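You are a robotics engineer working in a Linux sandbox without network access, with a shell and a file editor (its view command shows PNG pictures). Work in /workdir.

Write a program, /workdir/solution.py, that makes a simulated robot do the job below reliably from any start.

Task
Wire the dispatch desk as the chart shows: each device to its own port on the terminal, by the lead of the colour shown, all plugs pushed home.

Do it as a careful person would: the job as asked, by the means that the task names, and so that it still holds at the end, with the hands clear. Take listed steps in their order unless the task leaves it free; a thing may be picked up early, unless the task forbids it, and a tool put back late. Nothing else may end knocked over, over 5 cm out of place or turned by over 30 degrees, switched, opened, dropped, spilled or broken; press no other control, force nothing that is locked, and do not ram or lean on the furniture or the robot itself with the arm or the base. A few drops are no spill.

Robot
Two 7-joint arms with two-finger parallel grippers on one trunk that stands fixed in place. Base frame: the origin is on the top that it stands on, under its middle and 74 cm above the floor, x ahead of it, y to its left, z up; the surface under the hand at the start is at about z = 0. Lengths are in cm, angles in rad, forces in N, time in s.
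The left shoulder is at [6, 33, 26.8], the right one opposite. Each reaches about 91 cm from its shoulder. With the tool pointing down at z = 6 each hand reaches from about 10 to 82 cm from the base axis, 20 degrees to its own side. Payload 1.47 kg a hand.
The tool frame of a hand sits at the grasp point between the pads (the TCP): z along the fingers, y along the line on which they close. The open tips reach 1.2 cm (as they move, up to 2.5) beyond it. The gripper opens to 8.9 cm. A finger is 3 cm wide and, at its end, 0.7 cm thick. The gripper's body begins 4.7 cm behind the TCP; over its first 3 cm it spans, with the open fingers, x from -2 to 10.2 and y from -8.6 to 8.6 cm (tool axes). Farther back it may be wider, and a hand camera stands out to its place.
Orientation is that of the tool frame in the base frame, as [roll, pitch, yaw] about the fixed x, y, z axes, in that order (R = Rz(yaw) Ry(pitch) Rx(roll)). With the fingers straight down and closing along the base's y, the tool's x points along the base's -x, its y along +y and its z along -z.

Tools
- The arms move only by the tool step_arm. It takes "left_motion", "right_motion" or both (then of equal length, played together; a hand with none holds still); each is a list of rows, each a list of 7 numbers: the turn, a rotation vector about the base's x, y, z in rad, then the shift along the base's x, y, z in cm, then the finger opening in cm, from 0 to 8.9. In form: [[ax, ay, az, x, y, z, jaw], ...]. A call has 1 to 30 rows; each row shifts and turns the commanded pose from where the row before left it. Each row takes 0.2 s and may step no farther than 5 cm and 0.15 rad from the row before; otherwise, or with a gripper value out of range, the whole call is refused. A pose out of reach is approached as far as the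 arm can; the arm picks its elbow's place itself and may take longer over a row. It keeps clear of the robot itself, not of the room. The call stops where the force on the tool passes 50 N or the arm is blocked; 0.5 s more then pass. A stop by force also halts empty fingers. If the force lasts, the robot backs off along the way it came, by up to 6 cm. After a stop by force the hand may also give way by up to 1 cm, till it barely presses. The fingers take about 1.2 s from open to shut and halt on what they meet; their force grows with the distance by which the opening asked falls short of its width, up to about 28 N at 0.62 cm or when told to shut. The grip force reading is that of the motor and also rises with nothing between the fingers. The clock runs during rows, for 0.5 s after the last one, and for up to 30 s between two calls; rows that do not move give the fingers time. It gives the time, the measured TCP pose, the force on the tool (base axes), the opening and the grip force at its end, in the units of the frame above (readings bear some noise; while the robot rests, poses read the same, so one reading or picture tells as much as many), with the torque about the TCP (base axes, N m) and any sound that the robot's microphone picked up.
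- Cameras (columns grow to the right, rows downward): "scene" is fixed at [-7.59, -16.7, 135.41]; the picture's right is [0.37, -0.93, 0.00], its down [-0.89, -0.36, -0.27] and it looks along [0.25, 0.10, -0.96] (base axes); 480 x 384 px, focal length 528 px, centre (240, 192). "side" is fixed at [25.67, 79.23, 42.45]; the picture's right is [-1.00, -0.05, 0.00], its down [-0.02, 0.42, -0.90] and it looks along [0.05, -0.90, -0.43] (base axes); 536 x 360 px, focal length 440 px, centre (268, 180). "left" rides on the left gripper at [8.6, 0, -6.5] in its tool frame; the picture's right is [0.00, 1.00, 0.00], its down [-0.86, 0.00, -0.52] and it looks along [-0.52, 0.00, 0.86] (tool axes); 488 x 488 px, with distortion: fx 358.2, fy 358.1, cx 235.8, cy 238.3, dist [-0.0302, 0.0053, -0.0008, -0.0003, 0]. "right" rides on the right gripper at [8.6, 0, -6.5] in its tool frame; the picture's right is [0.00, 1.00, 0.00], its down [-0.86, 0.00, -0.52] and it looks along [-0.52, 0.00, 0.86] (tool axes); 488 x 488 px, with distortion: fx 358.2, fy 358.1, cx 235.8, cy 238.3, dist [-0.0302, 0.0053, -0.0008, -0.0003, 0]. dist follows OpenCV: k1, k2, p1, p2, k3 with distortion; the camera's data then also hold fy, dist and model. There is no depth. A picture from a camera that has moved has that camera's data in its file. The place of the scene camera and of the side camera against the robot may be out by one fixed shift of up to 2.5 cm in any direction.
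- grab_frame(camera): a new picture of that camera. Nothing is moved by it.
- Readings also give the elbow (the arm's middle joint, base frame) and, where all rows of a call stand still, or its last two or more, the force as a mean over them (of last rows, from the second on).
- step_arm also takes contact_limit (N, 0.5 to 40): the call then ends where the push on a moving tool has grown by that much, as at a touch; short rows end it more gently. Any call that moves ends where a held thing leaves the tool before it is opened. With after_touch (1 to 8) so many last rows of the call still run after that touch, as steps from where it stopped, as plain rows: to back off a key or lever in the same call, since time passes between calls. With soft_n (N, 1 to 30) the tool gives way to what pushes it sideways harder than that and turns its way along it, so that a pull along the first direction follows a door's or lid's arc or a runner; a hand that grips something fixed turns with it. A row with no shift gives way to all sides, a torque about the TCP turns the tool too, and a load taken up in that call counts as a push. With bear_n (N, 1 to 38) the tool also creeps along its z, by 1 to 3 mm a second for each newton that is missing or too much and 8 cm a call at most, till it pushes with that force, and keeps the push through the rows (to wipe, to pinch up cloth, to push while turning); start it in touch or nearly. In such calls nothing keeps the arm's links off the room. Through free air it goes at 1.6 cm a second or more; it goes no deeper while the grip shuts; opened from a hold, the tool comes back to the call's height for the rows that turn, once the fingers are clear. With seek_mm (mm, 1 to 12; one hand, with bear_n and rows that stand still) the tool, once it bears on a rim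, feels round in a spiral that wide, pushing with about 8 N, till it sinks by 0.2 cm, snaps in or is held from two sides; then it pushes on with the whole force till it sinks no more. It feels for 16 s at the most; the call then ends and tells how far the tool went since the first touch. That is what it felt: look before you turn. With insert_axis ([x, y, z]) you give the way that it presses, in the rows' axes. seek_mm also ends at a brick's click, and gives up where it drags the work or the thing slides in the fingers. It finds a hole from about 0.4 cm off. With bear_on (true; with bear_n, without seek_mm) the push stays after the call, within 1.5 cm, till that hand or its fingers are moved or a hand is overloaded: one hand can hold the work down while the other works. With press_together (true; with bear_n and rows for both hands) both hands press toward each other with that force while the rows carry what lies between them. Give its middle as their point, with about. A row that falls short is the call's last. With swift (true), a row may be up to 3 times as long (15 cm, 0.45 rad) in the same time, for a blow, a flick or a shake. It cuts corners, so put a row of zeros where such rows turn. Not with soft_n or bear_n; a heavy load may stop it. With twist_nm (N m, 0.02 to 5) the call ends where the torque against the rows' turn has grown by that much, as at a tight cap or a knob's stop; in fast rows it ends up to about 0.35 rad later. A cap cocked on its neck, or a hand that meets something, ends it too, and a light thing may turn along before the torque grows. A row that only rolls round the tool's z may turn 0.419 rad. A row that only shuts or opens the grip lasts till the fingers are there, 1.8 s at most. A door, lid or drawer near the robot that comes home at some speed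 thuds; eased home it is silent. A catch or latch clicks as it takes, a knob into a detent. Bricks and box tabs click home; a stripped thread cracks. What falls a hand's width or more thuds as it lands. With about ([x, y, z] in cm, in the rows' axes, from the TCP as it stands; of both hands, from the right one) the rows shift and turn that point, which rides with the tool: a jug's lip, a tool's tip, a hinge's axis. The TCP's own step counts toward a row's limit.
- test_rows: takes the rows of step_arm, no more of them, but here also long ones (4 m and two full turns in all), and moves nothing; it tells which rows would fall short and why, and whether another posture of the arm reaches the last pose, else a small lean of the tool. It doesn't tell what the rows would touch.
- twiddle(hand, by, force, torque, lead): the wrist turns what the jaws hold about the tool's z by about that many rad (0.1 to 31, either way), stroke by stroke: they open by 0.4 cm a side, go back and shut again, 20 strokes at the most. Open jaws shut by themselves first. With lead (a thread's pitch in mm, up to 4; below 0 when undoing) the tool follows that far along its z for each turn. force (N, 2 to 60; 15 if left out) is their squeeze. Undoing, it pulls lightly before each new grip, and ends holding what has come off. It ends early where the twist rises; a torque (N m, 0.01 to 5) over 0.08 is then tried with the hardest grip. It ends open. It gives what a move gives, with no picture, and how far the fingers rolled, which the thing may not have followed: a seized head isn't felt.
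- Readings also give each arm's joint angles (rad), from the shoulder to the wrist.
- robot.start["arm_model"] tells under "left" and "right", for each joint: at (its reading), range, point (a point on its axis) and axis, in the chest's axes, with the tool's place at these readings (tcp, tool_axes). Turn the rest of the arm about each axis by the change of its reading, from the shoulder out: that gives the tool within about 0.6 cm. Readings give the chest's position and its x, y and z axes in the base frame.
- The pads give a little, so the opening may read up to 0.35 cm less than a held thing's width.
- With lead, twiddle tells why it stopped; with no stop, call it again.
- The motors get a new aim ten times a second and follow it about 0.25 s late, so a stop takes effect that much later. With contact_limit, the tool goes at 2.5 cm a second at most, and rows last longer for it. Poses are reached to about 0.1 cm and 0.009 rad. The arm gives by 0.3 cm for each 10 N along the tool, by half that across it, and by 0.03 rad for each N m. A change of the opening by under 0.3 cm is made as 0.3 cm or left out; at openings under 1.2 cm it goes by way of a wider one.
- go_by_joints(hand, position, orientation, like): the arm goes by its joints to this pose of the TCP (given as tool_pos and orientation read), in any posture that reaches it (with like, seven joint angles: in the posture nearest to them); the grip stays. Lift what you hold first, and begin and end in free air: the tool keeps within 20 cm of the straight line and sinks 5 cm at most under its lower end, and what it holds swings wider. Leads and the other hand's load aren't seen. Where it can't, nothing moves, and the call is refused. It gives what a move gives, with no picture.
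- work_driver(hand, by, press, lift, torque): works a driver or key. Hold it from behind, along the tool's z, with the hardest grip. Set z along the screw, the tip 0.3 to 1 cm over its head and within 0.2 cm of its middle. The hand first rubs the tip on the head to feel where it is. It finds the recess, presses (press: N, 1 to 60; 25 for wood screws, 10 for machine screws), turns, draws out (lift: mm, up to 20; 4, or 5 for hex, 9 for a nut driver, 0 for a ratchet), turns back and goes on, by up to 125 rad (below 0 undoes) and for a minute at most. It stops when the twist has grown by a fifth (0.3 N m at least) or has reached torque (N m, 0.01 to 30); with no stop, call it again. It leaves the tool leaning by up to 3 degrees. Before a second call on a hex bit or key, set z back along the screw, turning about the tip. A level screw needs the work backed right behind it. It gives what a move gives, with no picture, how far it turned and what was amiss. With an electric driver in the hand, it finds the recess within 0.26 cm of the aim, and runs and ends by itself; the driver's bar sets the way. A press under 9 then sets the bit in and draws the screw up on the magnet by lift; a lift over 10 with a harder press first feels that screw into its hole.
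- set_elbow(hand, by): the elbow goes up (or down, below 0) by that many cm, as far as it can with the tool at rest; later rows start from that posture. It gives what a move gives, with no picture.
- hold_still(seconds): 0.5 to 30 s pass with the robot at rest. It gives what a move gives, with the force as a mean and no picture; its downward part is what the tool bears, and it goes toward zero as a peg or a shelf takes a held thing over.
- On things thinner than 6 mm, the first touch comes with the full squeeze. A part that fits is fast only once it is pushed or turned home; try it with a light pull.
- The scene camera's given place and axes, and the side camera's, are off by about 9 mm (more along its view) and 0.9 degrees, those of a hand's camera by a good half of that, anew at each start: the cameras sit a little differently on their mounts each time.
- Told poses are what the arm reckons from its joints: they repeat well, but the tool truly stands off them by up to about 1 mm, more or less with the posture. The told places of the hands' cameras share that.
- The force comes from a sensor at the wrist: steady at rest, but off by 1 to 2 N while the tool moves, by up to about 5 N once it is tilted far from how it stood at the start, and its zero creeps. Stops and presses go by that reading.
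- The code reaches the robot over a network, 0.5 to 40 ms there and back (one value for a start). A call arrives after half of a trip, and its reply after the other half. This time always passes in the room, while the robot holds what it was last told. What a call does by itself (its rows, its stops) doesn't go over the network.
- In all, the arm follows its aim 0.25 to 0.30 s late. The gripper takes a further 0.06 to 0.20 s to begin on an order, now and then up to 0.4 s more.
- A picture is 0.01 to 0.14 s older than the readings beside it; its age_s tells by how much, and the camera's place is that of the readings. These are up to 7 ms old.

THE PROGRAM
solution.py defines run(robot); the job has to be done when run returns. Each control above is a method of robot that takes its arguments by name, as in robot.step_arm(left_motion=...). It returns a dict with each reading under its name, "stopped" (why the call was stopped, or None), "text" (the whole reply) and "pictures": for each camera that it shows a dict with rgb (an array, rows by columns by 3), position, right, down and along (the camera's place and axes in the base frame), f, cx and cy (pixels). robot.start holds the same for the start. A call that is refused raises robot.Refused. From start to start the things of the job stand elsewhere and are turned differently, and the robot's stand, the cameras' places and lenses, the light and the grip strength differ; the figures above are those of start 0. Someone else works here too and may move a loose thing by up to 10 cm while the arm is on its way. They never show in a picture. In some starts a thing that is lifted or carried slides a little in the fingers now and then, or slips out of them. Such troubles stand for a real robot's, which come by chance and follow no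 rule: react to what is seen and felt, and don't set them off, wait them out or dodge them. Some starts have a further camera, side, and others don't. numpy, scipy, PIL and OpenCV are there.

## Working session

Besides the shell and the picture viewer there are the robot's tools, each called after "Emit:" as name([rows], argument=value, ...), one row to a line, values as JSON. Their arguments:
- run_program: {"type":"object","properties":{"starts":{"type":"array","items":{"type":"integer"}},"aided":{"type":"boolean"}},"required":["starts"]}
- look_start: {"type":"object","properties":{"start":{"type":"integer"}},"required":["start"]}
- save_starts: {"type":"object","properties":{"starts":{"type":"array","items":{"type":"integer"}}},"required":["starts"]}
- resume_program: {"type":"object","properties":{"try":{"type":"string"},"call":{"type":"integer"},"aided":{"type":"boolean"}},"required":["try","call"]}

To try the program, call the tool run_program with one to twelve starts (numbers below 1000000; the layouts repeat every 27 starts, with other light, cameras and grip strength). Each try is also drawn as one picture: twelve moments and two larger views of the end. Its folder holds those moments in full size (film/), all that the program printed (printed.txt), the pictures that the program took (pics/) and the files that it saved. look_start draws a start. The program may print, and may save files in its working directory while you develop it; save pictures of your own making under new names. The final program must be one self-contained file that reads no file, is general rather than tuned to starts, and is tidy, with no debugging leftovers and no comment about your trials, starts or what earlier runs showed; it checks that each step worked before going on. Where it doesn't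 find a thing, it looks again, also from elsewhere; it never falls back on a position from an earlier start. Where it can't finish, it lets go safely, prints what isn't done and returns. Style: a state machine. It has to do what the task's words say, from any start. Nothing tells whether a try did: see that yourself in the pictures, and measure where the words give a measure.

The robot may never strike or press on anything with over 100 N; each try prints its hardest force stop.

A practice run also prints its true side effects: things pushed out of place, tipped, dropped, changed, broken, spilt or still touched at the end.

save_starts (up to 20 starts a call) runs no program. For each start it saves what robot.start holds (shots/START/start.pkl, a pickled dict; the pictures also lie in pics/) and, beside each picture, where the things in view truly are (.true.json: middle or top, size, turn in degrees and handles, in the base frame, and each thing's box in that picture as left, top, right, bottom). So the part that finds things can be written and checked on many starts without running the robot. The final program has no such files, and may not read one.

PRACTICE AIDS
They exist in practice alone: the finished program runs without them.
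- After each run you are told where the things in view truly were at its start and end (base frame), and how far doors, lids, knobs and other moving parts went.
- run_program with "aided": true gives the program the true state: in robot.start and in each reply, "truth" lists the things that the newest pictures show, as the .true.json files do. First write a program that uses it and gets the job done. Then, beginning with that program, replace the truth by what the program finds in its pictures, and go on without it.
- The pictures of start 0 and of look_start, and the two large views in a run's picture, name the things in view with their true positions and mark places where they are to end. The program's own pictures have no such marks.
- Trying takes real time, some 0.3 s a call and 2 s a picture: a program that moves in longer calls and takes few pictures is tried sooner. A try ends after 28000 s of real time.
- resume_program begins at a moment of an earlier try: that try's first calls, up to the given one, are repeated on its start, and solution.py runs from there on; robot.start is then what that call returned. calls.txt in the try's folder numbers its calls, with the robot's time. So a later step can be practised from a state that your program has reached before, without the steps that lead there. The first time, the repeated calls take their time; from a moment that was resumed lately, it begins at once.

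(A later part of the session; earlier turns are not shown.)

```bash
cd /workdir; cat src/h_job.py
```

```text
# ------------------------------------------------------------------------------ state machine

HOVER = 7.0              # height above a grip from which it is checked by eye
PLAN_LIMIT = 70
HARD_PUSH = 38.0
HARDEST_PUSH = 48.0
ARM_SAG = 0.3            # how far the tool sinks for each cm that the arm is made to push against a stop
PRESS_GRIPS = ((1.2, 0.05), (1.2, 0.7), (3.6, 0.05))    # behind and above the middle of the plug's body
EDGE_WIDTH = 1.635       # a gripped plug that reads less lies on its narrow side


class State(Enum):
    SURVEY = "survey"        # find the sockets
    CHART = "chart"          # read which colour goes where
    LOOK = "look"            # find the leads
    PLAN = "plan"            # choose the next grip and carry, and go above it
    APPROACH = "approach"    # check the grip from close by
    GRIP = "grip"
    CARRY = "carry"
    PUT_DOWN = "put_down"
    TURN = "turn"            # roll over a plug that lies the wrong way up for its socket
    AIM = "aim"              # see how the plug sits in the fingers and line it up
    INSERT = "insert"
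    RELEASE = "release"
    CHECK = "check"          # look at plugs that should be home
    PRESS = "press"          # take a new grip on a plug that is partly in and push it home
    FINISH = "finish"        # clear the hands and tell what is done


def survey_pose(x, y):
    """A pose for looking at the devices' fronts; far out to the side it turns to keep the wrist at ease."""
    return pose([x, y, 15.0], np.sign(y) * np.radians(0.85) * max(0.0, abs(y) - BASE["left"][1]), np.radians(15))


def look_pose(hand, x, y, lean):
    """A pose for looking down at the desk, turned so that the arm stays out of the picture."""
    bearing = np.arctan2(y - BASE[hand][1], x - BASE[hand][0])
    return pose([x, y, 27.0], SIDE[hand] * max(0.0, SIDE[hand] * bearing + np.radians(15)), np.radians(lean))


class Job:
    def __init__(self, robot):
        self.rig = Rig(robot)
        self.rounds = dict.fromkeys(State, 0)
        self.fronts = []         # views of the devices' fronts
        self.row = None
        self.leads = []
        self.move = None
        self.taken = None        # the pose in which the fingers were shut
        self.held = None         # the gripped plug, in the tool's frame
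        self.setbacks = []
        self.doubtful = []       # filled sockets that wait for a check
        self.pressing = None

    def run(self):
        state = State.SURVEY
        while state:
            state = getattr(self, state.value)()

    def again(self, state, limit):
        """Count one more round of a state; False once the limit is used up."""
        self.rounds[state] += 1
        return self.rounds[state] < limit

    def setback(self, weight, at_grip=False):
        """Remember that the present move failed, so that others are preferred."""
        self.setbacks.append(Setback(self.move, weight, at_grip))

    def hands_in_turn(self):
        """The hands, first the one that stands nearer to the other's side."""
        return sorted(HANDS, key=lambda hand: SIDE[hand] * self.rig.aim[hand][1])

    # -- finding things

    def survey(self):
        rig, attempt = self.rig, self.rounds[State.SURVEY]
        rig.jaw = dict.fromkeys(HANDS, 6.5)
        views = {hand: [] for hand in HANDS}
        for y in np.linspace(54, 6, 5) + (0, 5, -4)[attempt]:
            goals = {hand: survey_pose(33.0 - attempt, y - 30 + 30 * SIDE[hand]) for hand in HANDS}
            for hand in HANDS:
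                if not views[hand]:
                    rig.travel(hand, goals[hand])
            rig.move({hand: [goal] for hand, goal in goals.items()})
            for hand in HANDS:
                views[hand].append(rig.look(hand))
        for hand in HANDS:
            mount, quality = calibrate_mount(views[hand])
            if quality > 0.5:
                rig.mount[hand] = mount
                self.fronts += views[hand]
        self.row = Row(locate_sockets(self.fronts)) if self.fronts else None
        if self.row and split_row(self.row.sockets):
            return State.CHART
        return State.SURVEY if self.again(State.SURVEY, 3) else State.FINISH

    def chart(self):
        rig, (ports, devices) = self.rig, split_row(self.row.sockets)
        stands = ((0, 0, 30, 37), (4, 3, 30, 42), (2, -4, 33, 33), (7, 0, 27, 47))
        back, aside, height, lean = stands[self.rounds[State.CHART]]
        y = ports[len(ports) // 2].place[1] + aside
        hand = "left" if y > -5 else "right"
        rig.park(OTHER[hand])
        rig.go(hand, pose([self.row.face_x - back, y, height], 0.0, np.radians(lean)), JAW_WIDE)
        chart = read_chart(rig.look(hand), self.row.face_x)
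        if chart and assign_colours(ports, devices, chart):
            return State.LOOK
        return State.CHART if self.again(State.CHART, len(stands)) else State.FINISH

    def look(self):
        rig, stands = self.rig, ((14, 0, -20), (16, 6, -27), (11, -6, -14))
        back, aside, lean = stands[self.rounds[State.LOOK]]
        views = []
        for out in (13, 30, 47):
            goals = {hand: look_pose(hand, self.row.face_x - back, self.row.middle + aside + SIDE[hand] * out, lean)
                     for hand in HANDS}
            for hand in [] if views else self.hands_in_turn():
                rig.travel(hand, goals[hand])
            rig.jaw = dict.fromkeys(HANDS, JAW_WIDE)
            rig.move({hand: [goal] for hand, goal in goals.items()})
            views += [rig.look(hand) for hand in HANDS]
        desk = DeskMap(views, self.row)
        found = [desk.find_lead(colour, self.row.of(colour)) for colour in COLOURS]
        self.leads = [lead for lead in found if lead]
        missing = [colour for colour, lead in zip(COLOURS, found)
                   if not lead and not all(socket.filled for socket in self.row.of(colour))]
        if missing and self.again(State.LOOK, len(stands)):
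            return State.LOOK
        self.rounds[State.LOOK] = 0
        return State.PLAN

    def plan(self):
        moves = Planner(self.row, self.leads, self.setbacks).moves()
        if not moves or not self.again(State.PLAN, PLAN_LIMIT):
            return State.FINISH
        rig, best = self.rig, moves[0]
        rig.park(OTHER[best.hand])
        arrived = rig.travel(best.hand, best.grip)
        for self.move in moves if arrived else []:
            if (self.move.cost < best.cost + 1 and self.move.hand == best.hand and np.allclose(self.move.grip, best.grip)
                    and rig.reaches(best.hand, [best.grip, *self.move.carry, self.move.ending])):
                return State.APPROACH
        self.move = best
        self.setback(1.0, at_grip=not arrived)
        return State.PLAN

    # -- taking and carrying

    def approach(self):
        rig, move = self.rig, self.move
        rig.jaw[move.hand] = GRIP_JAW
        if rig.move({move.hand: [moved(move.grip, z=HOVER)] * 2}):
            self.setback(1.0, at_grip=True)
            return State.LOOK
        view = rig.look(move.hand)
        if move.plug:
            self.held = fit_lying_plug(view, move.lead.colour, move.plug)
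            shift = np.r_[(self.held.centre - move.plug.centre)[:2], wrap(self.held.heading - move.plug.heading)]
            there = self.held.quality > 0.45 and np.linalg.norm(shift[:2]) < 1.0
        else:
            shift = cable_offset(view, move.lead.colour, move.spot)
            there = shift is not None
        if not there:
            self.setback(0.6, at_grip=True)
            return State.LOOK
        move.spot = move.spot + shift
        return State.GRIP

    def take(self, hand, grip, allowed):
        """Come down to a grip and shut the fingers, unless the hand is held up by more than is allowed."""
        rig = self.rig
        heights = [2.5, 0.6, 0.4, 0.2, 0.1, 0.0] + [-0.1, -0.2] * bool(grip[5])
        rig.move({hand: [moved(grip, z=height) for height in heights]}, stride=0.5, contact_limit=4)
        short = rig.measured(hand)[2] - grip[2]
        if short > allowed:
            return False
        # The lower finger of a rolled hand rises as it shuts, so it is set on the desk with a light push.
        settle = -0.45 * abs(np.sin(grip[5])) if short < 0.25 and grip[5] else 0.12 * (short > 0.15)
        if settle:
            rig.move({hand: [moved(rig.aim[hand], z=settle)]})
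        rig.set_jaw(hand, 0.0)
        rig.wait(hand, 2)
        self.taken = rig.measured(hand)
        return True

    def grip(self):
        move = self.move
        if not (self.take(move.hand, move.grip, 0.6 if move.plug else 0.2) and self.holding()):
            self.setback(0.8, at_grip=True)
            return State.RELEASE
        if move.plug:
            axes = tool_axes(*self.taken[3:])
            self.held = Plug((self.held.centre - self.taken[:3]) @ axes, axes.T @ self.held.axes)
        return State.CARRY

    def holding(self):
        width = self.rig.opening(self.move.hand)
        return 1.45 < width < (2.25 if self.move.style.get("roll") else 1.85) if self.move.plug else 0.12 < width < 0.6

    def carry(self):
        rig, move, hand = self.rig, self.move, self.move.hand
        stopped = (rig.move({hand: [moved(rig.aim[hand], z=0.6)]}, stride=0.3)
                   or rig.move({hand: move.carry}, stride=0.5, contact_limit=6))
        if not self.holding():
            self.setback(0.2)
            return State.RELEASE
        if stopped:
            self.setback(1.0)
            pull = rig.force(hand)
            rig.move({hand: [moved(rig.aim[hand], *(1.5 * pull / max(np.linalg.norm(pull), 3.0)))]}, stride=0.5)
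            return State.PUT_DOWN
        self.rounds[State.AIM] = 0
        if move.socket:
            return State.AIM
        self.setback(0.2)
        return State.TURN if move.turn_for else State.PUT_DOWN

    def put_down(self):
        rig, move, hand = self.rig, self.move, self.move.hand
        now = rig.aim[hand]
        if move.socket and now[0] > self.row.face_x - 10 and abs(now[3]) < 0.8:
            side = 1 if move.socket is self.row.of(move.lead.colour)[0] else -1
            rest = pose([self.row.face_x - 12, now[1] - 3 * side, self.taken[2] + LIFT], 0.8 * side, self.taken[4])
            rig.move({hand: [moved(now, x=-2.0), rest]}, stride=0.5, contact_limit=6)
        low = pose([*rig.aim[hand][:2], self.taken[2] + 0.12], rig.aim[hand][3], *self.taken[4:])
        low = next((moved(low, x=-back) for back in range(9) if hand_room(moved(low, x=-back), self.row) > 0.4), low)
        rig.move({hand: [np.r_[low[:2], rig.aim[hand][2], low[3:]], low]}, stride=0.5, contact_limit=4)
        return State.RELEASE

    def turn(self):
        rig, move, hand = self.rig, self.move, self.move.hand
        rig.move({hand: [moved(move.ending, z=LIFT - 1), move.ending]}, stride=0.5, contact_limit=6)
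        rolled = abs(rig.measured(hand)[5] - move.ending[5]) < 0.1
        rig.set_jaw(hand, 1.5)
        rig.wait(hand, 2)
        away = moved(rig.aim[hand], *(-2.0 * tool_axes(*rig.aim[hand][3:])[:, 2]))
        rig.move({hand: [away, pose(away[:3] + HOVER * UP, away[3])]}, stride=0.6)
        if rolled:
            move.turn_for.misses, move.turn_for.turns = 0, (-move.turn,)
        else:
            self.setback(1.0)
        return State.LOOK

    def release(self):
        rig, hand = self.rig, self.move.hand
        self.let_go(hand)
        if "pop" in rig.heard or all(socket.filled for socket in self.row.sockets):
            self.doubtful = [socket for socket in self.row.sockets if socket.filled]
        rig.heard = ""
        return State.CHECK if self.doubtful else State.LOOK

    def let_go(self, hand):
        """Open the fingers and rise; a cable that hangs on them is slipped off backward."""
        rig = self.rig
        rig.set_jaw(hand, GRIP_JAW - 0.2)
        rig.wait(hand, 1)
        clear = moved(rig.aim[hand], z=HOVER)
        rig.move({hand: [clear]}, stride=1.2)
        if rig.force(hand)[2] < -5:
            rig.move({hand: [moved(clear, z=-3.0)]}, stride=1.2)
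            rig.set_jaw(hand, GRIP_JAW + 2)
            rig.move({hand: [moved(clear, x=-4.0, z=-3.0), moved(clear, x=-4.0)]}, stride=0.5, contact_limit=8)

    # -- plugging in

    def plug_pose(self, gap):
        """The tool pose that holds the plug level and in line with its socket, its body gap from the device."""
        lean = np.arctan2(self.held.axes[2, 0], -self.held.axes[0, 0])
        centre = self.move.socket.place - [BODY_HALF[0] + gap, 0, 0]
        return pose(centre - tool_axes(0.0, lean) @ self.held.centre, 0.0, lean)

    def plug_gap(self):
        """How far the held plug's body stands from the device."""
        return self.plug_pose(0.0)[0] - self.rig.measured(self.move.hand)[0]

    def push_hard(self, hand):
        """Push the gripped plug straight on, slowly, until the arm meets firm resistance."""
        rig = self.rig
        if not rig.move({hand: [moved(rig.aim[hand], x=3.55)]}, stride=0.12, contact_limit=HARD_PUSH):
            rig.move({hand: [rig.measured(hand)]})

    def push_straight(self, hand, unloaded):
        """Push the gripped plug on step by step till it snaps, giving way to side loads, which would jam it."""
        rig, heard = self.rig, len(self.rig.heard)
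        for _ in range(24):
            load = rig.force(hand) - unloaded
            step = np.clip(0.012 * (HARDEST_PUSH + load[0]), 0.0, 0.15)
            goal = moved(rig.aim[hand], step, 0.012 * load[1], ARM_SAG * step + 0.024 * load[2])
            if rig.move({hand: [goal]}) or "snap" in rig.heard[heard:]:
                break
        rig.move({hand: [rig.measured(hand)]})

    def aim(self):
        rig, move, hand = self.rig, self.move, self.move.hand
        stopped = rig.move({hand: [self.plug_pose(AIM_GAP)] * 2}, stride=0.5, contact_limit=6)
        if not self.holding():
            return State.RELEASE
        view = rig.look(hand)
        centre = self.held.centre * [1, 0, 1]
        guess = Plug(view.from_tool(centre), view.tool_axes @ tool_axes(0.0, self.plug_pose(0.0)[4]).T)
        seen = fit_gripped_plug(view, move.lead.colour, guess)
        self.held = Plug((seen.centre - view.tool_place) @ view.tool_axes * [1, 0, 1], view.tool_axes.T @ seen.axes)
        if stopped or seen.quality < 0.35 or not np.radians(1) < self.plug_pose(0.0)[4] < np.radians(30):
            self.setback(0.3)
            return State.PUT_DOWN
        return State.INSERT

    def insert(self):
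        rig, socket, hand = self.rig, self.move.socket, self.move.hand
        nose, heard = NOSE_LENGTH[socket.kind], len(rig.heard)
        on_edge = socket.kind != "round" and rig.opening(hand) < EDGE_WIDTH
        rig.move({hand: [self.plug_pose(AIM_GAP - 1.0), self.plug_pose(nose + 0.35)]}, stride=0.5, contact_limit=6)
        if self.plug_gap() < nose + 0.8:
            rig.wait(hand, 5, bear_n=25, seek_mm=5 + 2 * self.rounds[State.AIM], insert_axis=[1, 0, 0])
        entered = "it sank" in rig.heard[heard:] and self.holding() and self.plug_gap() < nose - 0.15
        if entered and "snap" not in rig.heard[heard:]:
            self.push_hard(hand)
        socket.snapped = "snap" in rig.heard[heard:]
        socket.filled = socket.snapped or (entered and self.plug_gap() < nose - 0.4)
        if socket.filled:
            socket.presses = 0
            if not socket.snapped:
                self.doubtful.append(socket)
            return State.RELEASE
        if not self.holding():
            self.setback(0.3)
            return State.RELEASE
        rig.move({hand: [moved(rig.aim[hand], x=-2.0)]}, stride=0.5)
        if not on_edge and self.again(State.AIM, 3):
            return State.AIM
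        socket.misses += 2 if on_edge else socket.kind != "round"
        self.setback(0.3)
        return State.PUT_DOWN

    def check(self):
        rig, socket = self.rig, self.doubtful.pop(0)
        hand = "left" if socket.place[1] > 0 else "right"
        rig.park(OTHER[hand])
        for back, aside, lean in ((4.0, 0.0, 0), (6.0, -2.0 * SIDE[hand], 8)):
            goal = pose([self.row.face_x - back, socket.place[1] + aside, 16.0], 0.0, np.radians(lean))
            if abs(rig.aim[hand][2] - goal[2]) > 0.5 or rig.move({hand: [goal] * 2}):
                rig.go(hand, goal, 6.5)
            seen = fit_plug([rig.look(hand)], socket.colour, seated_plug(socket), (0.35, 0.1, 0.08, 0.02, 0.05, 0.05))
            if seen.quality > 0.6:
                break
        gap = seated_plug(socket).centre[0] - seen.centre[0]
        if seen.quality > 0.35 and (gap > 0.3 or not socket.snapped) and socket.presses < len(PRESS_GRIPS):
            self.pressing = hand, socket, max(gap, 0.0)
            return State.PRESS
        socket.filled = socket.snapped = seen.quality > 0.35 and (socket.snapped or gap < 0.2)
        if self.doubtful:
            return State.CHECK
        return State.FINISH if all(socket.filled for socket in self.row.sockets) else State.LOOK

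    def press(self):
        """With the grasp point on the plug's axis, a push doesn't tilt the plug in its socket."""
        rig, (hand, socket, gap) = self.rig, self.pressing
        back, above = PRESS_GRIPS[socket.presses]
        goal = pose(seated_plug(socket).centre + [-gap - back, 0.0, above], 0.0, np.radians(16))
        socket.presses += 1
        rig.jaw[hand] = GRIP_JAW - 0.2
        rig.move({hand: [moved(goal, z=HOVER)] * 2})
        heard, unloaded = len(rig.heard), rig.force(hand)
        if self.take(hand, goal, 0.3):
            self.push_straight(hand, unloaded)
        self.let_go(hand)
        socket.snapped |= "snap" in rig.heard[heard:]
        self.doubtful.insert(0, socket)
        return State.CHECK

    # -- ending

    def finish(self):
        for hand in self.hands_in_turn():
            self.rig.park(hand)
        if not self.row or not all(socket.colour for socket in self.row.sockets):
            print("Not done: the sockets or the chart could not be made out, so nothing is wired.")
        elif all(socket.snapped for socket in self.row.sockets):
            print("All plugs are home.")
        else:
            print("Not done: no plug is home in the sockets for", ", ".join(
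                f"{socket.colour} at y = {socket.place[1]:.0f}" for socket in self.row.sockets if not socket.snapped))


def run(robot):
    Job(robot).run()
```

```bash
cd /workdir; cat src/f_model.py src/g_plan.py
```

```text
# ------------------------------------------------------------------- models of lead and hand

STIFFNESS = 2000.0       # a cable's bending stiffness, and ...
PLUG_DRAG = 30.0         # ... a plug's friction and ...
PIN_DRAG = 150.0         # ... the friction under a seated lead, all against the friction of 1 cm of cable
DEVICE_HEIGHT = 14.0
GRIP_JAW = 2.6
GRIP_LEAN = np.radians(12)
GRIP_BACK = 0.6          # the pads' middle stands this far behind the middle of the plug's body
LIFT = 5.0               # clears the seated plugs
TURN_ROLLS = np.radians((-6, 54))
WRIST_HEIGHT = 27.0      # above the finger tips

# Corners of the hand at GRIP_JAW: forward, sideways and up from the middle of the finger tips.
HAND_CORNERS = np.array([(ahead, sign * aside, above) for sign in (1, -1) for aheads, aside, above in (
    ((-1.6, 1.6), 2.0, 0.0), ((-0.8, 0.8), 2.75, 0.8), ((-1.7, 1.7), 3.4, 3.8), ((-2.0, 2.0), 6.3, 6.8),
    ((-3.7, 3.7), 3.0, 9.5), ((-2.0, 2.0), 6.3, 9.5), ((5.8,), 2.0, 11.5), ((-11.0,), 2.0, 9.5),
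    ((-11.0, 5.8), 4.0, 15.0), ((-5.0, 5.0), 5.0, 22.0), ((-5.0, 5.0), 5.0, 30.0)) for ahead in aheads])


def refined(lines, times):
    """Polylines (along the last axis but one) with each stretch cut into so many parts."""
    count = lines.shape[-2]
    marks = np.linspace(0, count - 1, (count - 1) * times + 1)
    weights = np.maximum(0, 1 - np.abs(marks[:, None] - np.arange(count)))
    return weights @ lines


def directions(nodes):
    steps = np.diff(nodes, axis=-2)
    return np.unwrap(np.arctan2(steps[..., 1], steps[..., 0]))


def dragged(nodes, held, tracks, seated, pins):
    """The shapes that a lead takes while one of its nodes is led along each of the tracks.

    The lead is a stiff rod that slides on the desk. tracks holds x, y and the turn since the
    start for each step; seated lists the nodes that sit in a socket; pins is a tree of the
    points at which other leads press it down.
    """
    count = len(nodes) - 1
    length = np.linalg.norm(np.diff(nodes, axis=0), axis=1).mean()
    start = directions(nodes)
    index = np.arange(count + 1)
    lever = length * ((index[:count] < index[:, None]) * 1.0 - (index[:count] < held))
    bending = np.diff(np.eye(count), axis=0)
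    bending = STIFFNESS / length * bending.T @ bending
    friction = np.r_[PLUG_DRAG, np.full(count - 1, length), PLUG_DRAG]
    clamp, turning = np.zeros(count), np.zeros(count)
    for node in (held, *seated):
        friction *= 0.1 + 0.9 * ramp(np.abs(index - node) * length, 6.0, 14.0)
        clamp[min(node, count - 1)] = 20 * STIFFNESS
    turning[min(held, count - 1)] = 1
    anchored = np.isin(index, seated)
    angles = np.tile(start, (len(tracks), 1))
    shapes = [np.tile(nodes, (len(tracks), 1, 1))]
    for step in tracks.transpose(1, 0, 2)[1:]:
        rest = np.where(anchored[:, None], nodes, shapes[-1])
        drag = friction + PIN_DRAG * ramp(pins.query(rest, distance_upper_bound=length)[0], length, 0.0)
        for _ in range(5):
            slip = step[:, None, :2] + lever @ flat_unit(angles) - rest
            weights = np.where(anchored, 60.0, drag / (np.linalg.norm(slip, axis=2) + 0.15))
            pull = lever.T @ (weights[..., None] * slip)
            slope = (np.sum(pull * flat_unit(angles + np.pi / 2), 2) + angles @ bending
                     + clamp * (angles - start - turning * step[:, 2:]))
            curve = (lever.T * weights[:, None]) @ lever * np.cos(angles[:, None] - angles[..., None])
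            curve += bending + np.eye(count) * (clamp + np.linalg.norm(pull, axis=2))[:, None]
            angles = angles - np.linalg.solve(curve, slope[..., None])[..., 0]
        shapes.append(step[:, None, :2] + lever @ flat_unit(angles))
    return np.stack(shapes, 1)


def grip_poses(spots, lean=0.0, roll=0.0, floor=0.1, back=0.0):
    """Tool poses for gripping at spots (x, y, heading), with the lowest corner of a finger at floor."""
    height = floor + FINGER_HALF_WIDTH * np.sin(lean) + (GRIP_JAW / 2 + 0.7) * abs(np.sin(roll))
    offset = [-back, 0, height] - tip_reach(2 * BODY_HALF[1]) * tool_axes(0.0, lean, roll)[:, 2]
    heading = spots[..., 2]
    places = spots[..., :2] + offset[0] * flat_unit(heading) + offset[1] * flat_unit(heading + np.pi / 2)
    return np.stack(np.broadcast_arrays(places[..., 0], places[..., 1], offset[2], heading, lean, roll), -1)


def turning_poses(spots, way):
    """The poses in which a hand that twists a cable takes it and lets it go."""
    return np.stack([grip_poses(spots, roll=way * roll, floor=floor) for roll, floor in zip(TURN_ROLLS, (0, -0.2))], -2)


def hand_points(poses, corners):
    turns = Rotation.from_euler("ZXY", poses.reshape(-1, 6)[:, [3, 5, 4]] * [1, 1, -1]).as_matrix()
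    points = (corners - [0, 0, tip_reach(GRIP_JAW)]) @ turns.transpose(0, 2, 1)
    return poses[..., None, :3] + points.reshape(poses.shape[:-1] + (-1, 3))


def hand_room(poses, row):
    """How far the hand stays from the devices and from the robot's feet."""
    x, y, z = np.moveaxis(hand_points(poses, HAND_CORNERS), -1, 0)
    rooms = [np.max([row.face_x - x, z - DEVICE_HEIGHT, row.span[0] - y, y - row.span[1]], 0)]
    rooms += [np.hypot(x - foot[0], y - foot[1]) - radius - 1.0 for foot, radius in FEET]
    return np.min(rooms, (0, -1))


def arm_strain(hand, poses):
    """0 for poses that an arm takes with ease, 1 and more for those at the end of its range."""
    wrist = hand_points(poses, np.array([[0.0, 0.0, WRIST_HEIGHT]]))[..., 0, :2]
    reach = np.linalg.norm(wrist - BASE[hand], axis=-1)
    corners = hand_points(poses, HAND_CORNERS)[..., :2]
    spare = np.min([np.linalg.norm(corners - part[OTHER[hand]], axis=-1) for part in (BASE, SHOULDER)], (0, -1))
    twist = np.degrees(SIDE[hand] * (poses[..., 3] - np.arctan2(*np.moveaxis(wrist - BASE[hand], -1, 0)[::-1])))
    return (2 * ramp(reach, 20.5, 17.0) + 2 * ramp(reach, 67, 73) + 2 * ramp(spare, 8.5, 6.5)
            + 0.3 * ramp(twist, 0, -45) + 2 * ramp(twist, -45, -70) + 2 * ramp(twist, 260, 350))


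# ----------------------------------------------------------------------------------- planning

SHIFT_COST = 0.7
IDLE_SHIFT = 2.2         # added to the cost of a shift that gains next to nothing
AIM_GAP = 4.0            # from the plug's body to the device, where the aim is taken
SWEEP = 0.5              # the cost of dragging a cable across another lead's loose plug
HOOK = 1.0               # the cost of drawing a plug through under a seated cable that hangs low
LINK = 2.0               # the cost of carrying a lead over a loose one that lies on it, which links the two
BURIAL = 4.0             # the cost of a seated lead that lies on a loose one close to the devices

# Shifts that are weighed, as x, y and turn: short ones all round, and long pulls toward a plug's own side.
SHIFTS = np.array([[*(far * flat_unit(way)), turn] for far, turn in ((5, 0), (10, -0.5), (10, 0.5), (17, 0))
                   for way in np.radians(np.arange(0, 360, 30))])
PULLS = np.array([[x, y, 0.0] for x in (-12, -6, 0, 6, 12) for y in (22, 30, 38)])
DOUBTS = np.array([[0, 0, 0], [-1, 0, -0.25], [-1, 0, 0.25]])    # how a plug may lie off its expected spot


@dataclass
class Move:
    """One grip and carry: into a socket, or to a better place on the desk."""
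    cost: float
    hindrance: float         # how much other leads are in the fingers' way
    hand: str
    lead: Lead
    plug: Plug               # None for a grip on the cable
    spot: np.ndarray         # x, y and the hand's heading at the grip
    style: dict              # the arguments of grip_poses
    way: np.ndarray          # the spots through which the grip is carried
    lift: float
    shape: np.ndarray        # how the lead is expected to lie afterwards
    socket: Socket = None    # the socket to plug into
    turn_for: Socket = None  # the socket whose plug is rolled over by twisting the cable ...
    turn: int = 0            # ... and the way, about the cable's run from the left plug to the right

    @property
    def grip(self):
        return grip_poses(self.spot, **self.style)

    @property
    def carry(self):
        return [moved(step, z=self.lift) for step in grip_poses(np.vstack([self.spot, self.way[1:]]), **self.style)]

    @property
    def ending(self):
        if self.turn_for:
            return turning_poses(self.spot, -np.sign(self.style["roll"]))[-1]
        return moved(self.carry[-1], x=AIM_GAP, z=-LIFT / 2) if self.socket else moved(self.carry[-1], z=-self.lift)

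    def grips_like(self, other):
        return self.hand == other.hand and np.abs(self.grip[3:] - other.grip[3:]).max() < 0.15


@dataclass
class Setback:
    """A move that has been tried, and how much it speaks against the same grip or the same carry."""
    move: Move
    weight: float
    at_grip: bool

    def against(self, move):
        tried = self.move
        if move.lead.colour != tried.lead.colour:
            return 0.0
        weary = 0.0
        if move.socket is None and tried.socket is None and not move.turn_for:
            weary = 0.16 + 0.8 * ramp(np.linalg.norm(move.shape - tried.lead.nodes, axis=1).mean(), 5.0, 2.0)
        if np.linalg.norm(move.spot[:2] - tried.spot[:2]) > 2.5:
            return weary
        if self.at_grip:
            return weary + self.weight * (2.0 if move.grips_like(tried) else 1.2)
        if move.socket is not tried.socket:
            return weary
        same_way = np.linalg.norm((move.way - tried.way)[:, :2], axis=1).max() < 4.0
        return weary + self.weight * (1.0 + 0.5 * same_way + 0.5 * move.grips_like(tried))


class Planner:
    """Weighs the next moves. Costs count roughly the further moves that they are likely to cause."""

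    def __init__(self, row, leads, setbacks):
        self.row = row
        self.setbacks = setbacks
        self.leads = leads
        self.trees = {lead.colour: cKDTree(lead.path[:, :2]) for lead in leads}

    def moves(self):
        """All the moves worth trying, the best first."""
        moves = []
        for lead in self.leads:
            for end in lead.loose_ends:
                if lead.plugs[end].quality:
                    moves += self.priced(lead, (self.turnings if self.misfit(lead, end) else self.insertions)(lead, end))
        waiting = min(moves, key=lambda move: move.cost).lead if moves else None
        for lead in self.leads:
            for move in self.priced(lead, self.shifts(lead, waiting)) if lead.loose_ends else []:
                move.cost += IDLE_SHIFT * (move.cost > -0.15)
                moves.append(move)
        return sorted(moves, key=lambda move: move.cost)

    def priced(self, lead, moves):
        """The moves, with their costs counted from the lead's present trouble; a doubtful move's gain counts less."""
        present = self.trouble(lead, lead.nodes[None], lead.loose_ends)[0]
        for move in moves:
            change = move.cost - present
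            doubt = move.hindrance + sum(setback.against(move) for setback in self.setbacks)
            move.cost = doubt + max(change, change * np.exp(-doubt / 2))
            yield move

    def others(self, lead):
        return [other for other in self.leads if other is not lead]

    def covers(self, lead):
        """The seated leads that lie on a lead."""
        return [other for other in self.others(lead) if other.colour in lead.under and other.seated_ends]

    def misfit(self, lead, end):
        """Whether a plug has to be rolled over before it will go in."""
        return self.row.of(lead.colour)[end].misses >= 2

    def distance(self, other, points):
        return self.trees[other.colour].query(points, distance_upper_bound=8.0)[0]

    def nearest(self, other, points):
        """How far another lead is from the points, and how high it runs there if it is within a finger's sweep."""
        gaps, index = self.trees[other.colour].query(points, distance_upper_bound=3.5)
        return gaps, np.r_[other.path[:, 2], 0][index]

    def plug_spots(self, lead, shapes, end):
        """Where the plug at one end of the shapes lies; its heading counts the turn that it needs."""
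        angles = directions(shapes)
        chord = shapes[..., -1, :] - shapes[..., 0, :]
        bearing = np.arctan2(chord[..., 0], -chord[..., 1]) - np.pi / 2
        excess = angles.mean(-1) - bearing
        for seated in lead.seated_ends:
            excess = angles[..., -1] if seated else angles[..., 0] + np.pi
        angles = angles - 2 * np.pi * np.round(excess / (2 * np.pi))[..., None]
        heading = angles[..., -1] if end else angles[..., 0] + np.pi
        return np.concatenate([shapes[..., -end, :], heading[..., None]], -1)

    def clutter(self, lead, spots, back, doubt):
        """How much other leads hinder the fingers at the spots: those that lie flat, and those that stand higher."""
        flat, high = np.zeros(len(spots)), np.zeros(len(spots))
        for other in self.others(lead):
            points = other.solid
            offsets = points[:, :2] - spots[:, None, :2]
            along = np.abs(np.sum(offsets * flat_unit(spots[:, None, 2]), 2) + back)
            aside = np.abs(np.sum(offsets * flat_unit(spots[:, None, 2] + np.pi / 2), 2))
            raised = points[:, 2] > 0.55
            gap = np.maximum(along - FINGER_HALF_WIDTH, aside - np.where(points[:, 2] > 1.2, 2.6, 2.0))
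            near = ramp(gap, 0.45 + doubt, 0.15 - 0.5 * doubt)
            on_top = (other.colour in lead.under) & (aside < 0.6)
            flat = np.maximum(flat, near.max(1))
            high = np.maximum(high, (near * (raised | on_top)).max(1))
        return flat, high

    def plug_trouble(self, lead, shapes, end):
        """How hard it would be to take the plug at one end of the shapes straight to its socket."""
        spots = self.plug_spots(lead, shapes, end)
        astray = 0.2 * np.maximum(self.row.overhang(spots) + 5, 0)
        if self.misfit(lead, end):
            return astray + np.min([costs for costs, *_ in self.twists(lead, shapes, end)], 0).clip(max=2.0)
        poses = grip_poses(spots + DOUBTS[:, None], GRIP_LEAN, back=GRIP_BACK)
        strain = np.min([arm_strain(hand, poses) for hand in HANDS], 0)
        awkward = np.interp(strain, (0, 1, 1.9, 4), (0, 0.7, 2.3, 2.6)).mean(0)
        flat, high = self.clutter(lead, spots, GRIP_BACK, 1.5)
        room = hand_room(poses[0], self.row)
        parts = np.array([awkward, 1.5 * ramp(room, 2.5, -0.5), 0.2 * flat + 1.2 * high])
        return 0.7 * parts.max(0) + 0.3 * parts.sum(0) + astray + 0.2 * np.maximum(-room, 0)

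    def twists(self, lead, shapes, end):
        """The ways to roll over the plug at one end of the shapes: costs, hand, spots, the cable's and the hand's way."""
        for held in (NODES - 3, NODES - 4, NODES - 5) if end else (2, 3, 4):
            spots = np.c_[shapes[:, held], wrap(directions(shapes)[:, held - 1:held + 1].mean(1))]
            hindrance = 1.5 * sum(self.clutter(lead, spots, 0.0, 0.5)) + 0.2 * (held % 2 == 0)
            for half_turns, turn in product((-1, 0, 1), self.row.of(lead.colour)[end].turns):
                grips, way = spots + [0, 0, np.pi * half_turns], -turn if half_turns else turn
                poses = turning_poses(grips, way)
                room = hand_room(poses, self.row).min(1)
                costs = hindrance + 1.5 * ramp(room, 2.5, 0.5) + 0.1 * np.maximum(-room, 0)
                for hand in HANDS:
                    yield costs + arm_strain(hand, poses).max(1), hand, grips, turn, way

    def pull(self, lead, shapes, end):
        """How far a plug has to go toward its own side; below 0 it would be pushed against its cable."""
        return (1 - 2 * end) * (self.row.of(lead.colour)[end].place[1] - shapes[..., -end, 1])

    def depth(self, points):
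        """1 for points close to the devices, where seated cables hang in the air, 0 for those well out."""
        return ramp(points[..., 0], self.row.face_x - 18, self.row.face_x - 9)

    def in_the_way(self, points, lead):
        """How deep the points lie in the place that a lead will take once both its plugs are in."""
        left, right = (socket.place[1] for socket in self.row.of(lead.colour))
        return np.max(self.depth(points) * (points[..., 1] < left + 2) * (points[..., 1] > right - 2), -1, initial=0.0)

    def trouble(self, lead, shapes, loose):
        """What a lead that lies in the shapes with these ends loose would still cost, itself and the others."""
        points = refined(shapes, 5)
        depth = self.depth(points)
        cost = ramp(points[:, 8:-8, 0].max(1), self.row.face_x - 5, self.row.face_x)
        troubles = {end: self.plug_trouble(lead, shapes, end) for end in loose}
        if len(loose) == 1:
            cost += 0.5 + troubles[loose[0]] + 0.4 * depth[:, -loose[0]]
        elif loose:
            pulls = [self.pull(lead, shapes, end) for end in loose]
            cost += np.min([troubles[end] + troubles[1 - end] * (0.2 + 0.8 * ramp(pulls[end], 12.0, 0.0))
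                            + 2.5 * ramp(pulls[end], -8.0, -24.0) for end in loose], 0)
            cost += 1.2 * depth.mean(1) + 0.4 * depth.max(1)
        for other in self.others(lead):
            crossings = ramp(self.distance(other, points), 1.5, 0.4)
            beneath = other.colour in lead.under
            seated = bool(other.seated_ends) if beneath else len(loose) < 2
            cover = np.max(crossings * (0.55 + BURIAL * depth if seated else 0.25), 1)
            if loose if beneath else other.loose_ends:
                doomed = self.in_the_way(other.path[other.path[:, 2] < 0.9], lead) * (seated and not beneath)
                cost += np.maximum(cover, BURIAL * doomed)
            for end in other.loose_ends:
                offsets = points - other.plugs[end].centre[:2]
                weight = (1.0 if other.seated_ends else 0.5) * (2 - len(loose) / 2)
                cost += 0.8 * weight * ramp(np.linalg.norm(offsets, axis=2).min(1), 4.0, 1.5)
                if not loose:
                    swept = np.unwrap(np.arctan2(offsets[..., 1], offsets[..., 0]))
                    cost += 0.4 * weight * (np.abs(swept[:, -1] - swept[:, 0]) > np.pi)
        return cost

    def relief(self, lead, shapes, waiting):
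        """What a shift gains by making way for the lead that waits, and by moving plugs that could not be taken."""
        gain = np.zeros(len(shapes))
        if waiting and waiting is not lead and not lead.seated_ends:
            before, after = (self.in_the_way(refined(nodes, 3), waiting) for nodes in (lead.nodes, shapes))
            gain += BURIAL * (before - after)
        for end in lead.loose_ends:
            place = lead.plugs[end].centre[:2]
            failed = sum(setback.weight for setback in self.setbacks if setback.move.lead.colour == lead.colour
                         and np.linalg.norm(setback.move.spot[:2] - place) < 2.5)
            failed += 2.0 * (not lead.plugs[end].quality)
            gain += min(failed, 2.5) * ramp(np.linalg.norm(shapes[:, -end] - place, axis=1), 2.0, 8.0)
        return gain

    def risk(self, lead, held, films, lifts):
        """What may go wrong while a lead is lifted and dragged through the shapes of each film."""
        overhang = np.maximum(self.row.overhang(films).max(2), 0)
        cost = 2 * (overhang.max(1) - overhang[:, 0])
        carried, points = refined(films[:, :, held], 4), refined(films, 3)
        aloft = np.abs(np.linspace(0, 1, points.shape[2]) - held / (NODES - 1)) * lead.length < 1.6 * lifts[:, None]
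        tails = [end for end in lead.loose_ends if end * (NODES - 1) != held]
        for other in self.others(lead):
            if other.colour in lead.under:
                covered = lead.path[self.distance(other, lead.path[:, :2]) < 0.5, :2]
                nearest = np.linalg.norm(covered - films[0, 0, held], axis=1).min(initial=20.0)
                cost += 0.2 + ramp(lifts, 1.5, LIFT) * ramp(nearest, 14.0, 6.0) * (1.0 if other.loose_ends else 0.5)
                cost += (LINK if other.loose_ends else 1.2) * (self.distance(other, carried).min(1) < 0.6)
            for end in other.loose_ends:
                gaps = np.linalg.norm(points - other.plugs[end].centre[:2], axis=3)
                swept = ramp(np.where(aloft[:, None], 9.0, gaps).min(2), 2.2, 1.2)
                cost += SWEEP * (swept.max(1) - swept[:, 0])
            for end in tails:
                gaps, heights = self.nearest(other, refined(films[:, :, -end], 3))
                if other in self.covers(lead):
                    snag = 0.3 + HOOK * ramp(heights, 2.2, 1.2)
                else:
                    snag = 0.12 + 0.4 * ramp(heights, 0.4, 2.0)
                cost += np.max(ramp(gaps, 2.0, 1.0) * snag, 1)
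        for end in tails:
            trail = films[:, :, -end]
            cost += ramp(trail[..., 0].max(1) - np.maximum(trail[:, 0, 0], self.row.face_x - 4), 0.0, 4.0)
            for foot, radius in FEET:
                cost += 0.5 * ramp(np.linalg.norm(trail[:, 1:] - foot, axis=2).min(1), radius + 2, radius - 1)
        return cost

    def tautness(self, lead, held, tracks):
        """How much tighter than is good the cable between a seated plug and the grip would be drawn."""
        worst = np.zeros(len(tracks))
        for end in lead.seated_ends:
            boot = lead.plugs[end].centre[:2] - [BOOT_END, 0]
            length = abs(held / (NODES - 1) - end) * lead.length - 2 * BOOT_END
            away = directions(lead.nodes)[min(held, NODES - 2)] + np.pi * (1 - end)
            slack = length - np.linalg.norm(tracks[..., :2] + BOOT_END * flat_unit(away + tracks[..., 2]) - boot, axis=2)
            worst = np.minimum(slack[:, 0], 3.0) - slack.min(1)
        return np.maximum(worst, 0)

    def outcomes(self, lead, held, ways, loose):
        """Cost, lift and final shape of a lead for each way of the held node."""
        tracks = refined(ways - [0, 0, ways[0, 0, 2]], 10)
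        pins = [other.path[other.path[:, 2] < 0.7, :2] for other in self.covers(lead)]
        films = dragged(lead.nodes, held, tracks, [end * (NODES - 1) for end in lead.seated_ends],
                        cKDTree(np.vstack([np.empty((0, 2)), *pins])))
        low = loose == lead.loose_ends and (lead.under or 0 < held < NODES - 1)
        lifts = np.full(len(ways), 2.0 if low else LIFT)
        for other in self.others(lead):
            lifts = np.maximum(lifts, self.nearest(other, tracks[..., :2])[1].max(1) + 1.4)
        travel = np.linalg.norm(np.diff(ways[..., :2], axis=1), axis=2).sum(1)
        costs = (self.trouble(lead, films[:, -1], loose) + self.risk(lead, held, films, lifts)
                 + self.tautness(lead, held, tracks) + 0.003 * travel)
        return costs, lifts, films[:, -1]

    def offers(self, lead, plug, ways, style, hindrance, costs, lifts, shapes, socket=None):
        """The best few of the ways for each hand that can take the grip."""
        room = hand_room(grip_poses(ways[0, 0], **style), self.row)
        if room < 0.15:
            return
        carries = grip_poses(refined(ways, 5), **style) + lifts[:, None, None] * np.eye(6)[2]
        costs = costs + ramp(room, 0.6, 0.15) + 3 * ramp(hand_room(carries[:, 1:], self.row).min(1), 0.6, -0.4)
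        if socket is None:
            costs = costs + 3 * ramp(hand_room(grip_poses(ways[:, -1], **style), self.row), 1.0, 0.0)
        for hand in HANDS:
            strain = arm_strain(hand, carries).max(1)
            for best in np.argsort(costs + strain)[:3]:
                if strain[best] < 1.8:
                    yield Move(costs[best] + strain[best], hindrance, hand, lead, plug, ways[best, 0], style,
                               ways[best], lifts[best], shapes[best], socket)

    def insertions(self, lead, end):
        plug, socket, side = lead.plugs[end], self.row.of(lead.colour)[end], 1 - 2 * end
        heading = self.plug_spots(lead, lead.nodes, end)[2]
        start = np.r_[plug.centre[:2], heading + wrap(plug.heading - heading)]
        goal = np.array([socket.place[0] - BODY_HALF[0] - AIM_GAP, socket.place[1], 0.0])
        ways = [np.linspace(start, goal, 4)]
        for depth in (9, 13, 17, 21, 25):
            for beyond in (-10, 0, 8, 16):
                turn = np.array([self.row.face_x - depth, goal[1] + side * beyond, 0.6 * start[2]])
                lane = np.array([turn[0], start[1] + np.clip((turn[1] - start[1]) / 3, -10, 10), start[2]])
                ways.append([start, lane, turn, goal])
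        ways = np.array(ways)
        home = np.concatenate([ways, ways[:, -1:] + [AIM_GAP, 0, 0]], 1)
        costs, *rest = self.outcomes(lead, end * (NODES - 1), home, [e for e in lead.loose_ends if e != end])
        if not lead.seated_ends:
            costs += 4 * ramp(self.pull(lead, lead.nodes, end), -8.0, -24.0) - 0.6
        flat, high = (part[0] for part in self.clutter(lead, start[None], GRIP_BACK, 0.0))
        floor = max(plug.centre[2] - BODY_HALF[2], 0.45 if flat > 0.2 else 0.1)
        style = dict(lean=GRIP_LEAN, floor=floor, back=GRIP_BACK)
        return self.offers(lead, plug, ways, style, 0.15 * flat + 2 * high, costs - 0.5, *rest, socket)

    def turnings(self, lead, end):
        nodes, socket = lead.nodes, self.row.of(lead.colour)[end]
        staying = self.trouble(lead, nodes[None], lead.loose_ends)[0]
        for (cost,), hand, (spot,), turn, way in self.twists(lead, nodes[None], end):
            if hand_room(turning_poses(spot, way), self.row).min() > 0.8 and cost < 2.0:
                style = dict(roll=way * TURN_ROLLS[0], floor=0.0)
                yield Move(staying + cost - 1.5, 0.0, hand, lead, None, spot, style, np.array([spot, spot]), LIFT, nodes,
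                           turn_for=socket, turn=turn)

    def shifts(self, lead, waiting):
        nodes = lead.nodes
        for held in (0, 2, 3, 4, 5, 6, 7, 8, 9, 10, 12):
            end = {0: 0, NODES - 1: 1}.get(held)
            plug = None if end is None else lead.plugs[end]
            if any(abs(held - end * (NODES - 1)) < 5 for end in lead.seated_ends) or (plug and not plug.quality):
                continue
            if plug:
                start, steps = np.r_[plug.centre[:2], plug.heading], np.vstack([SHIFTS, PULLS * (1 - 2 * end)])
            else:
                start, steps = np.r_[nodes[held], directions(nodes)[held - 1:held + 1].mean()], SHIFTS
            ways = np.stack([np.tile(start, (len(steps), 1)), start + steps], 1)
            costs, lifts, shapes = self.outcomes(lead, held, ways, lead.loose_ends)
            flat, high = (part[0] for part in self.clutter(lead, start[None], 0.0, 0.0))
            hindrance = 2 * high + (0.15 if plug else 2.0) * flat
            costs += SHIFT_COST + 0.25 * (plug is None) - self.relief(lead, shapes, waiting)
            for end in lead.loose_ends:
                inward = (nodes[held] - nodes[-end]) / max(np.linalg.norm(nodes[held] - nodes[-end]), 1.0)
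                costs += 0.05 * np.maximum(-steps[:, :2] @ inward, 0)
            for heading in wrap(start[2]) + np.pi * np.array([-1, 0, 1]):
                for roll in np.radians((0, -16, 16, -22, 22, -28, 28) if plug else (0,)):
                    floor = 0.08 if not plug else 0.45 if flat > 0.2 and not roll else 0.1
                    yield from self.offers(lead, plug, ways + [0, 0, heading - start[2]], dict(roll=roll, floor=floor),
                                           hindrance, costs + 1.5 * roll ** 2, lifts, shapes)
```

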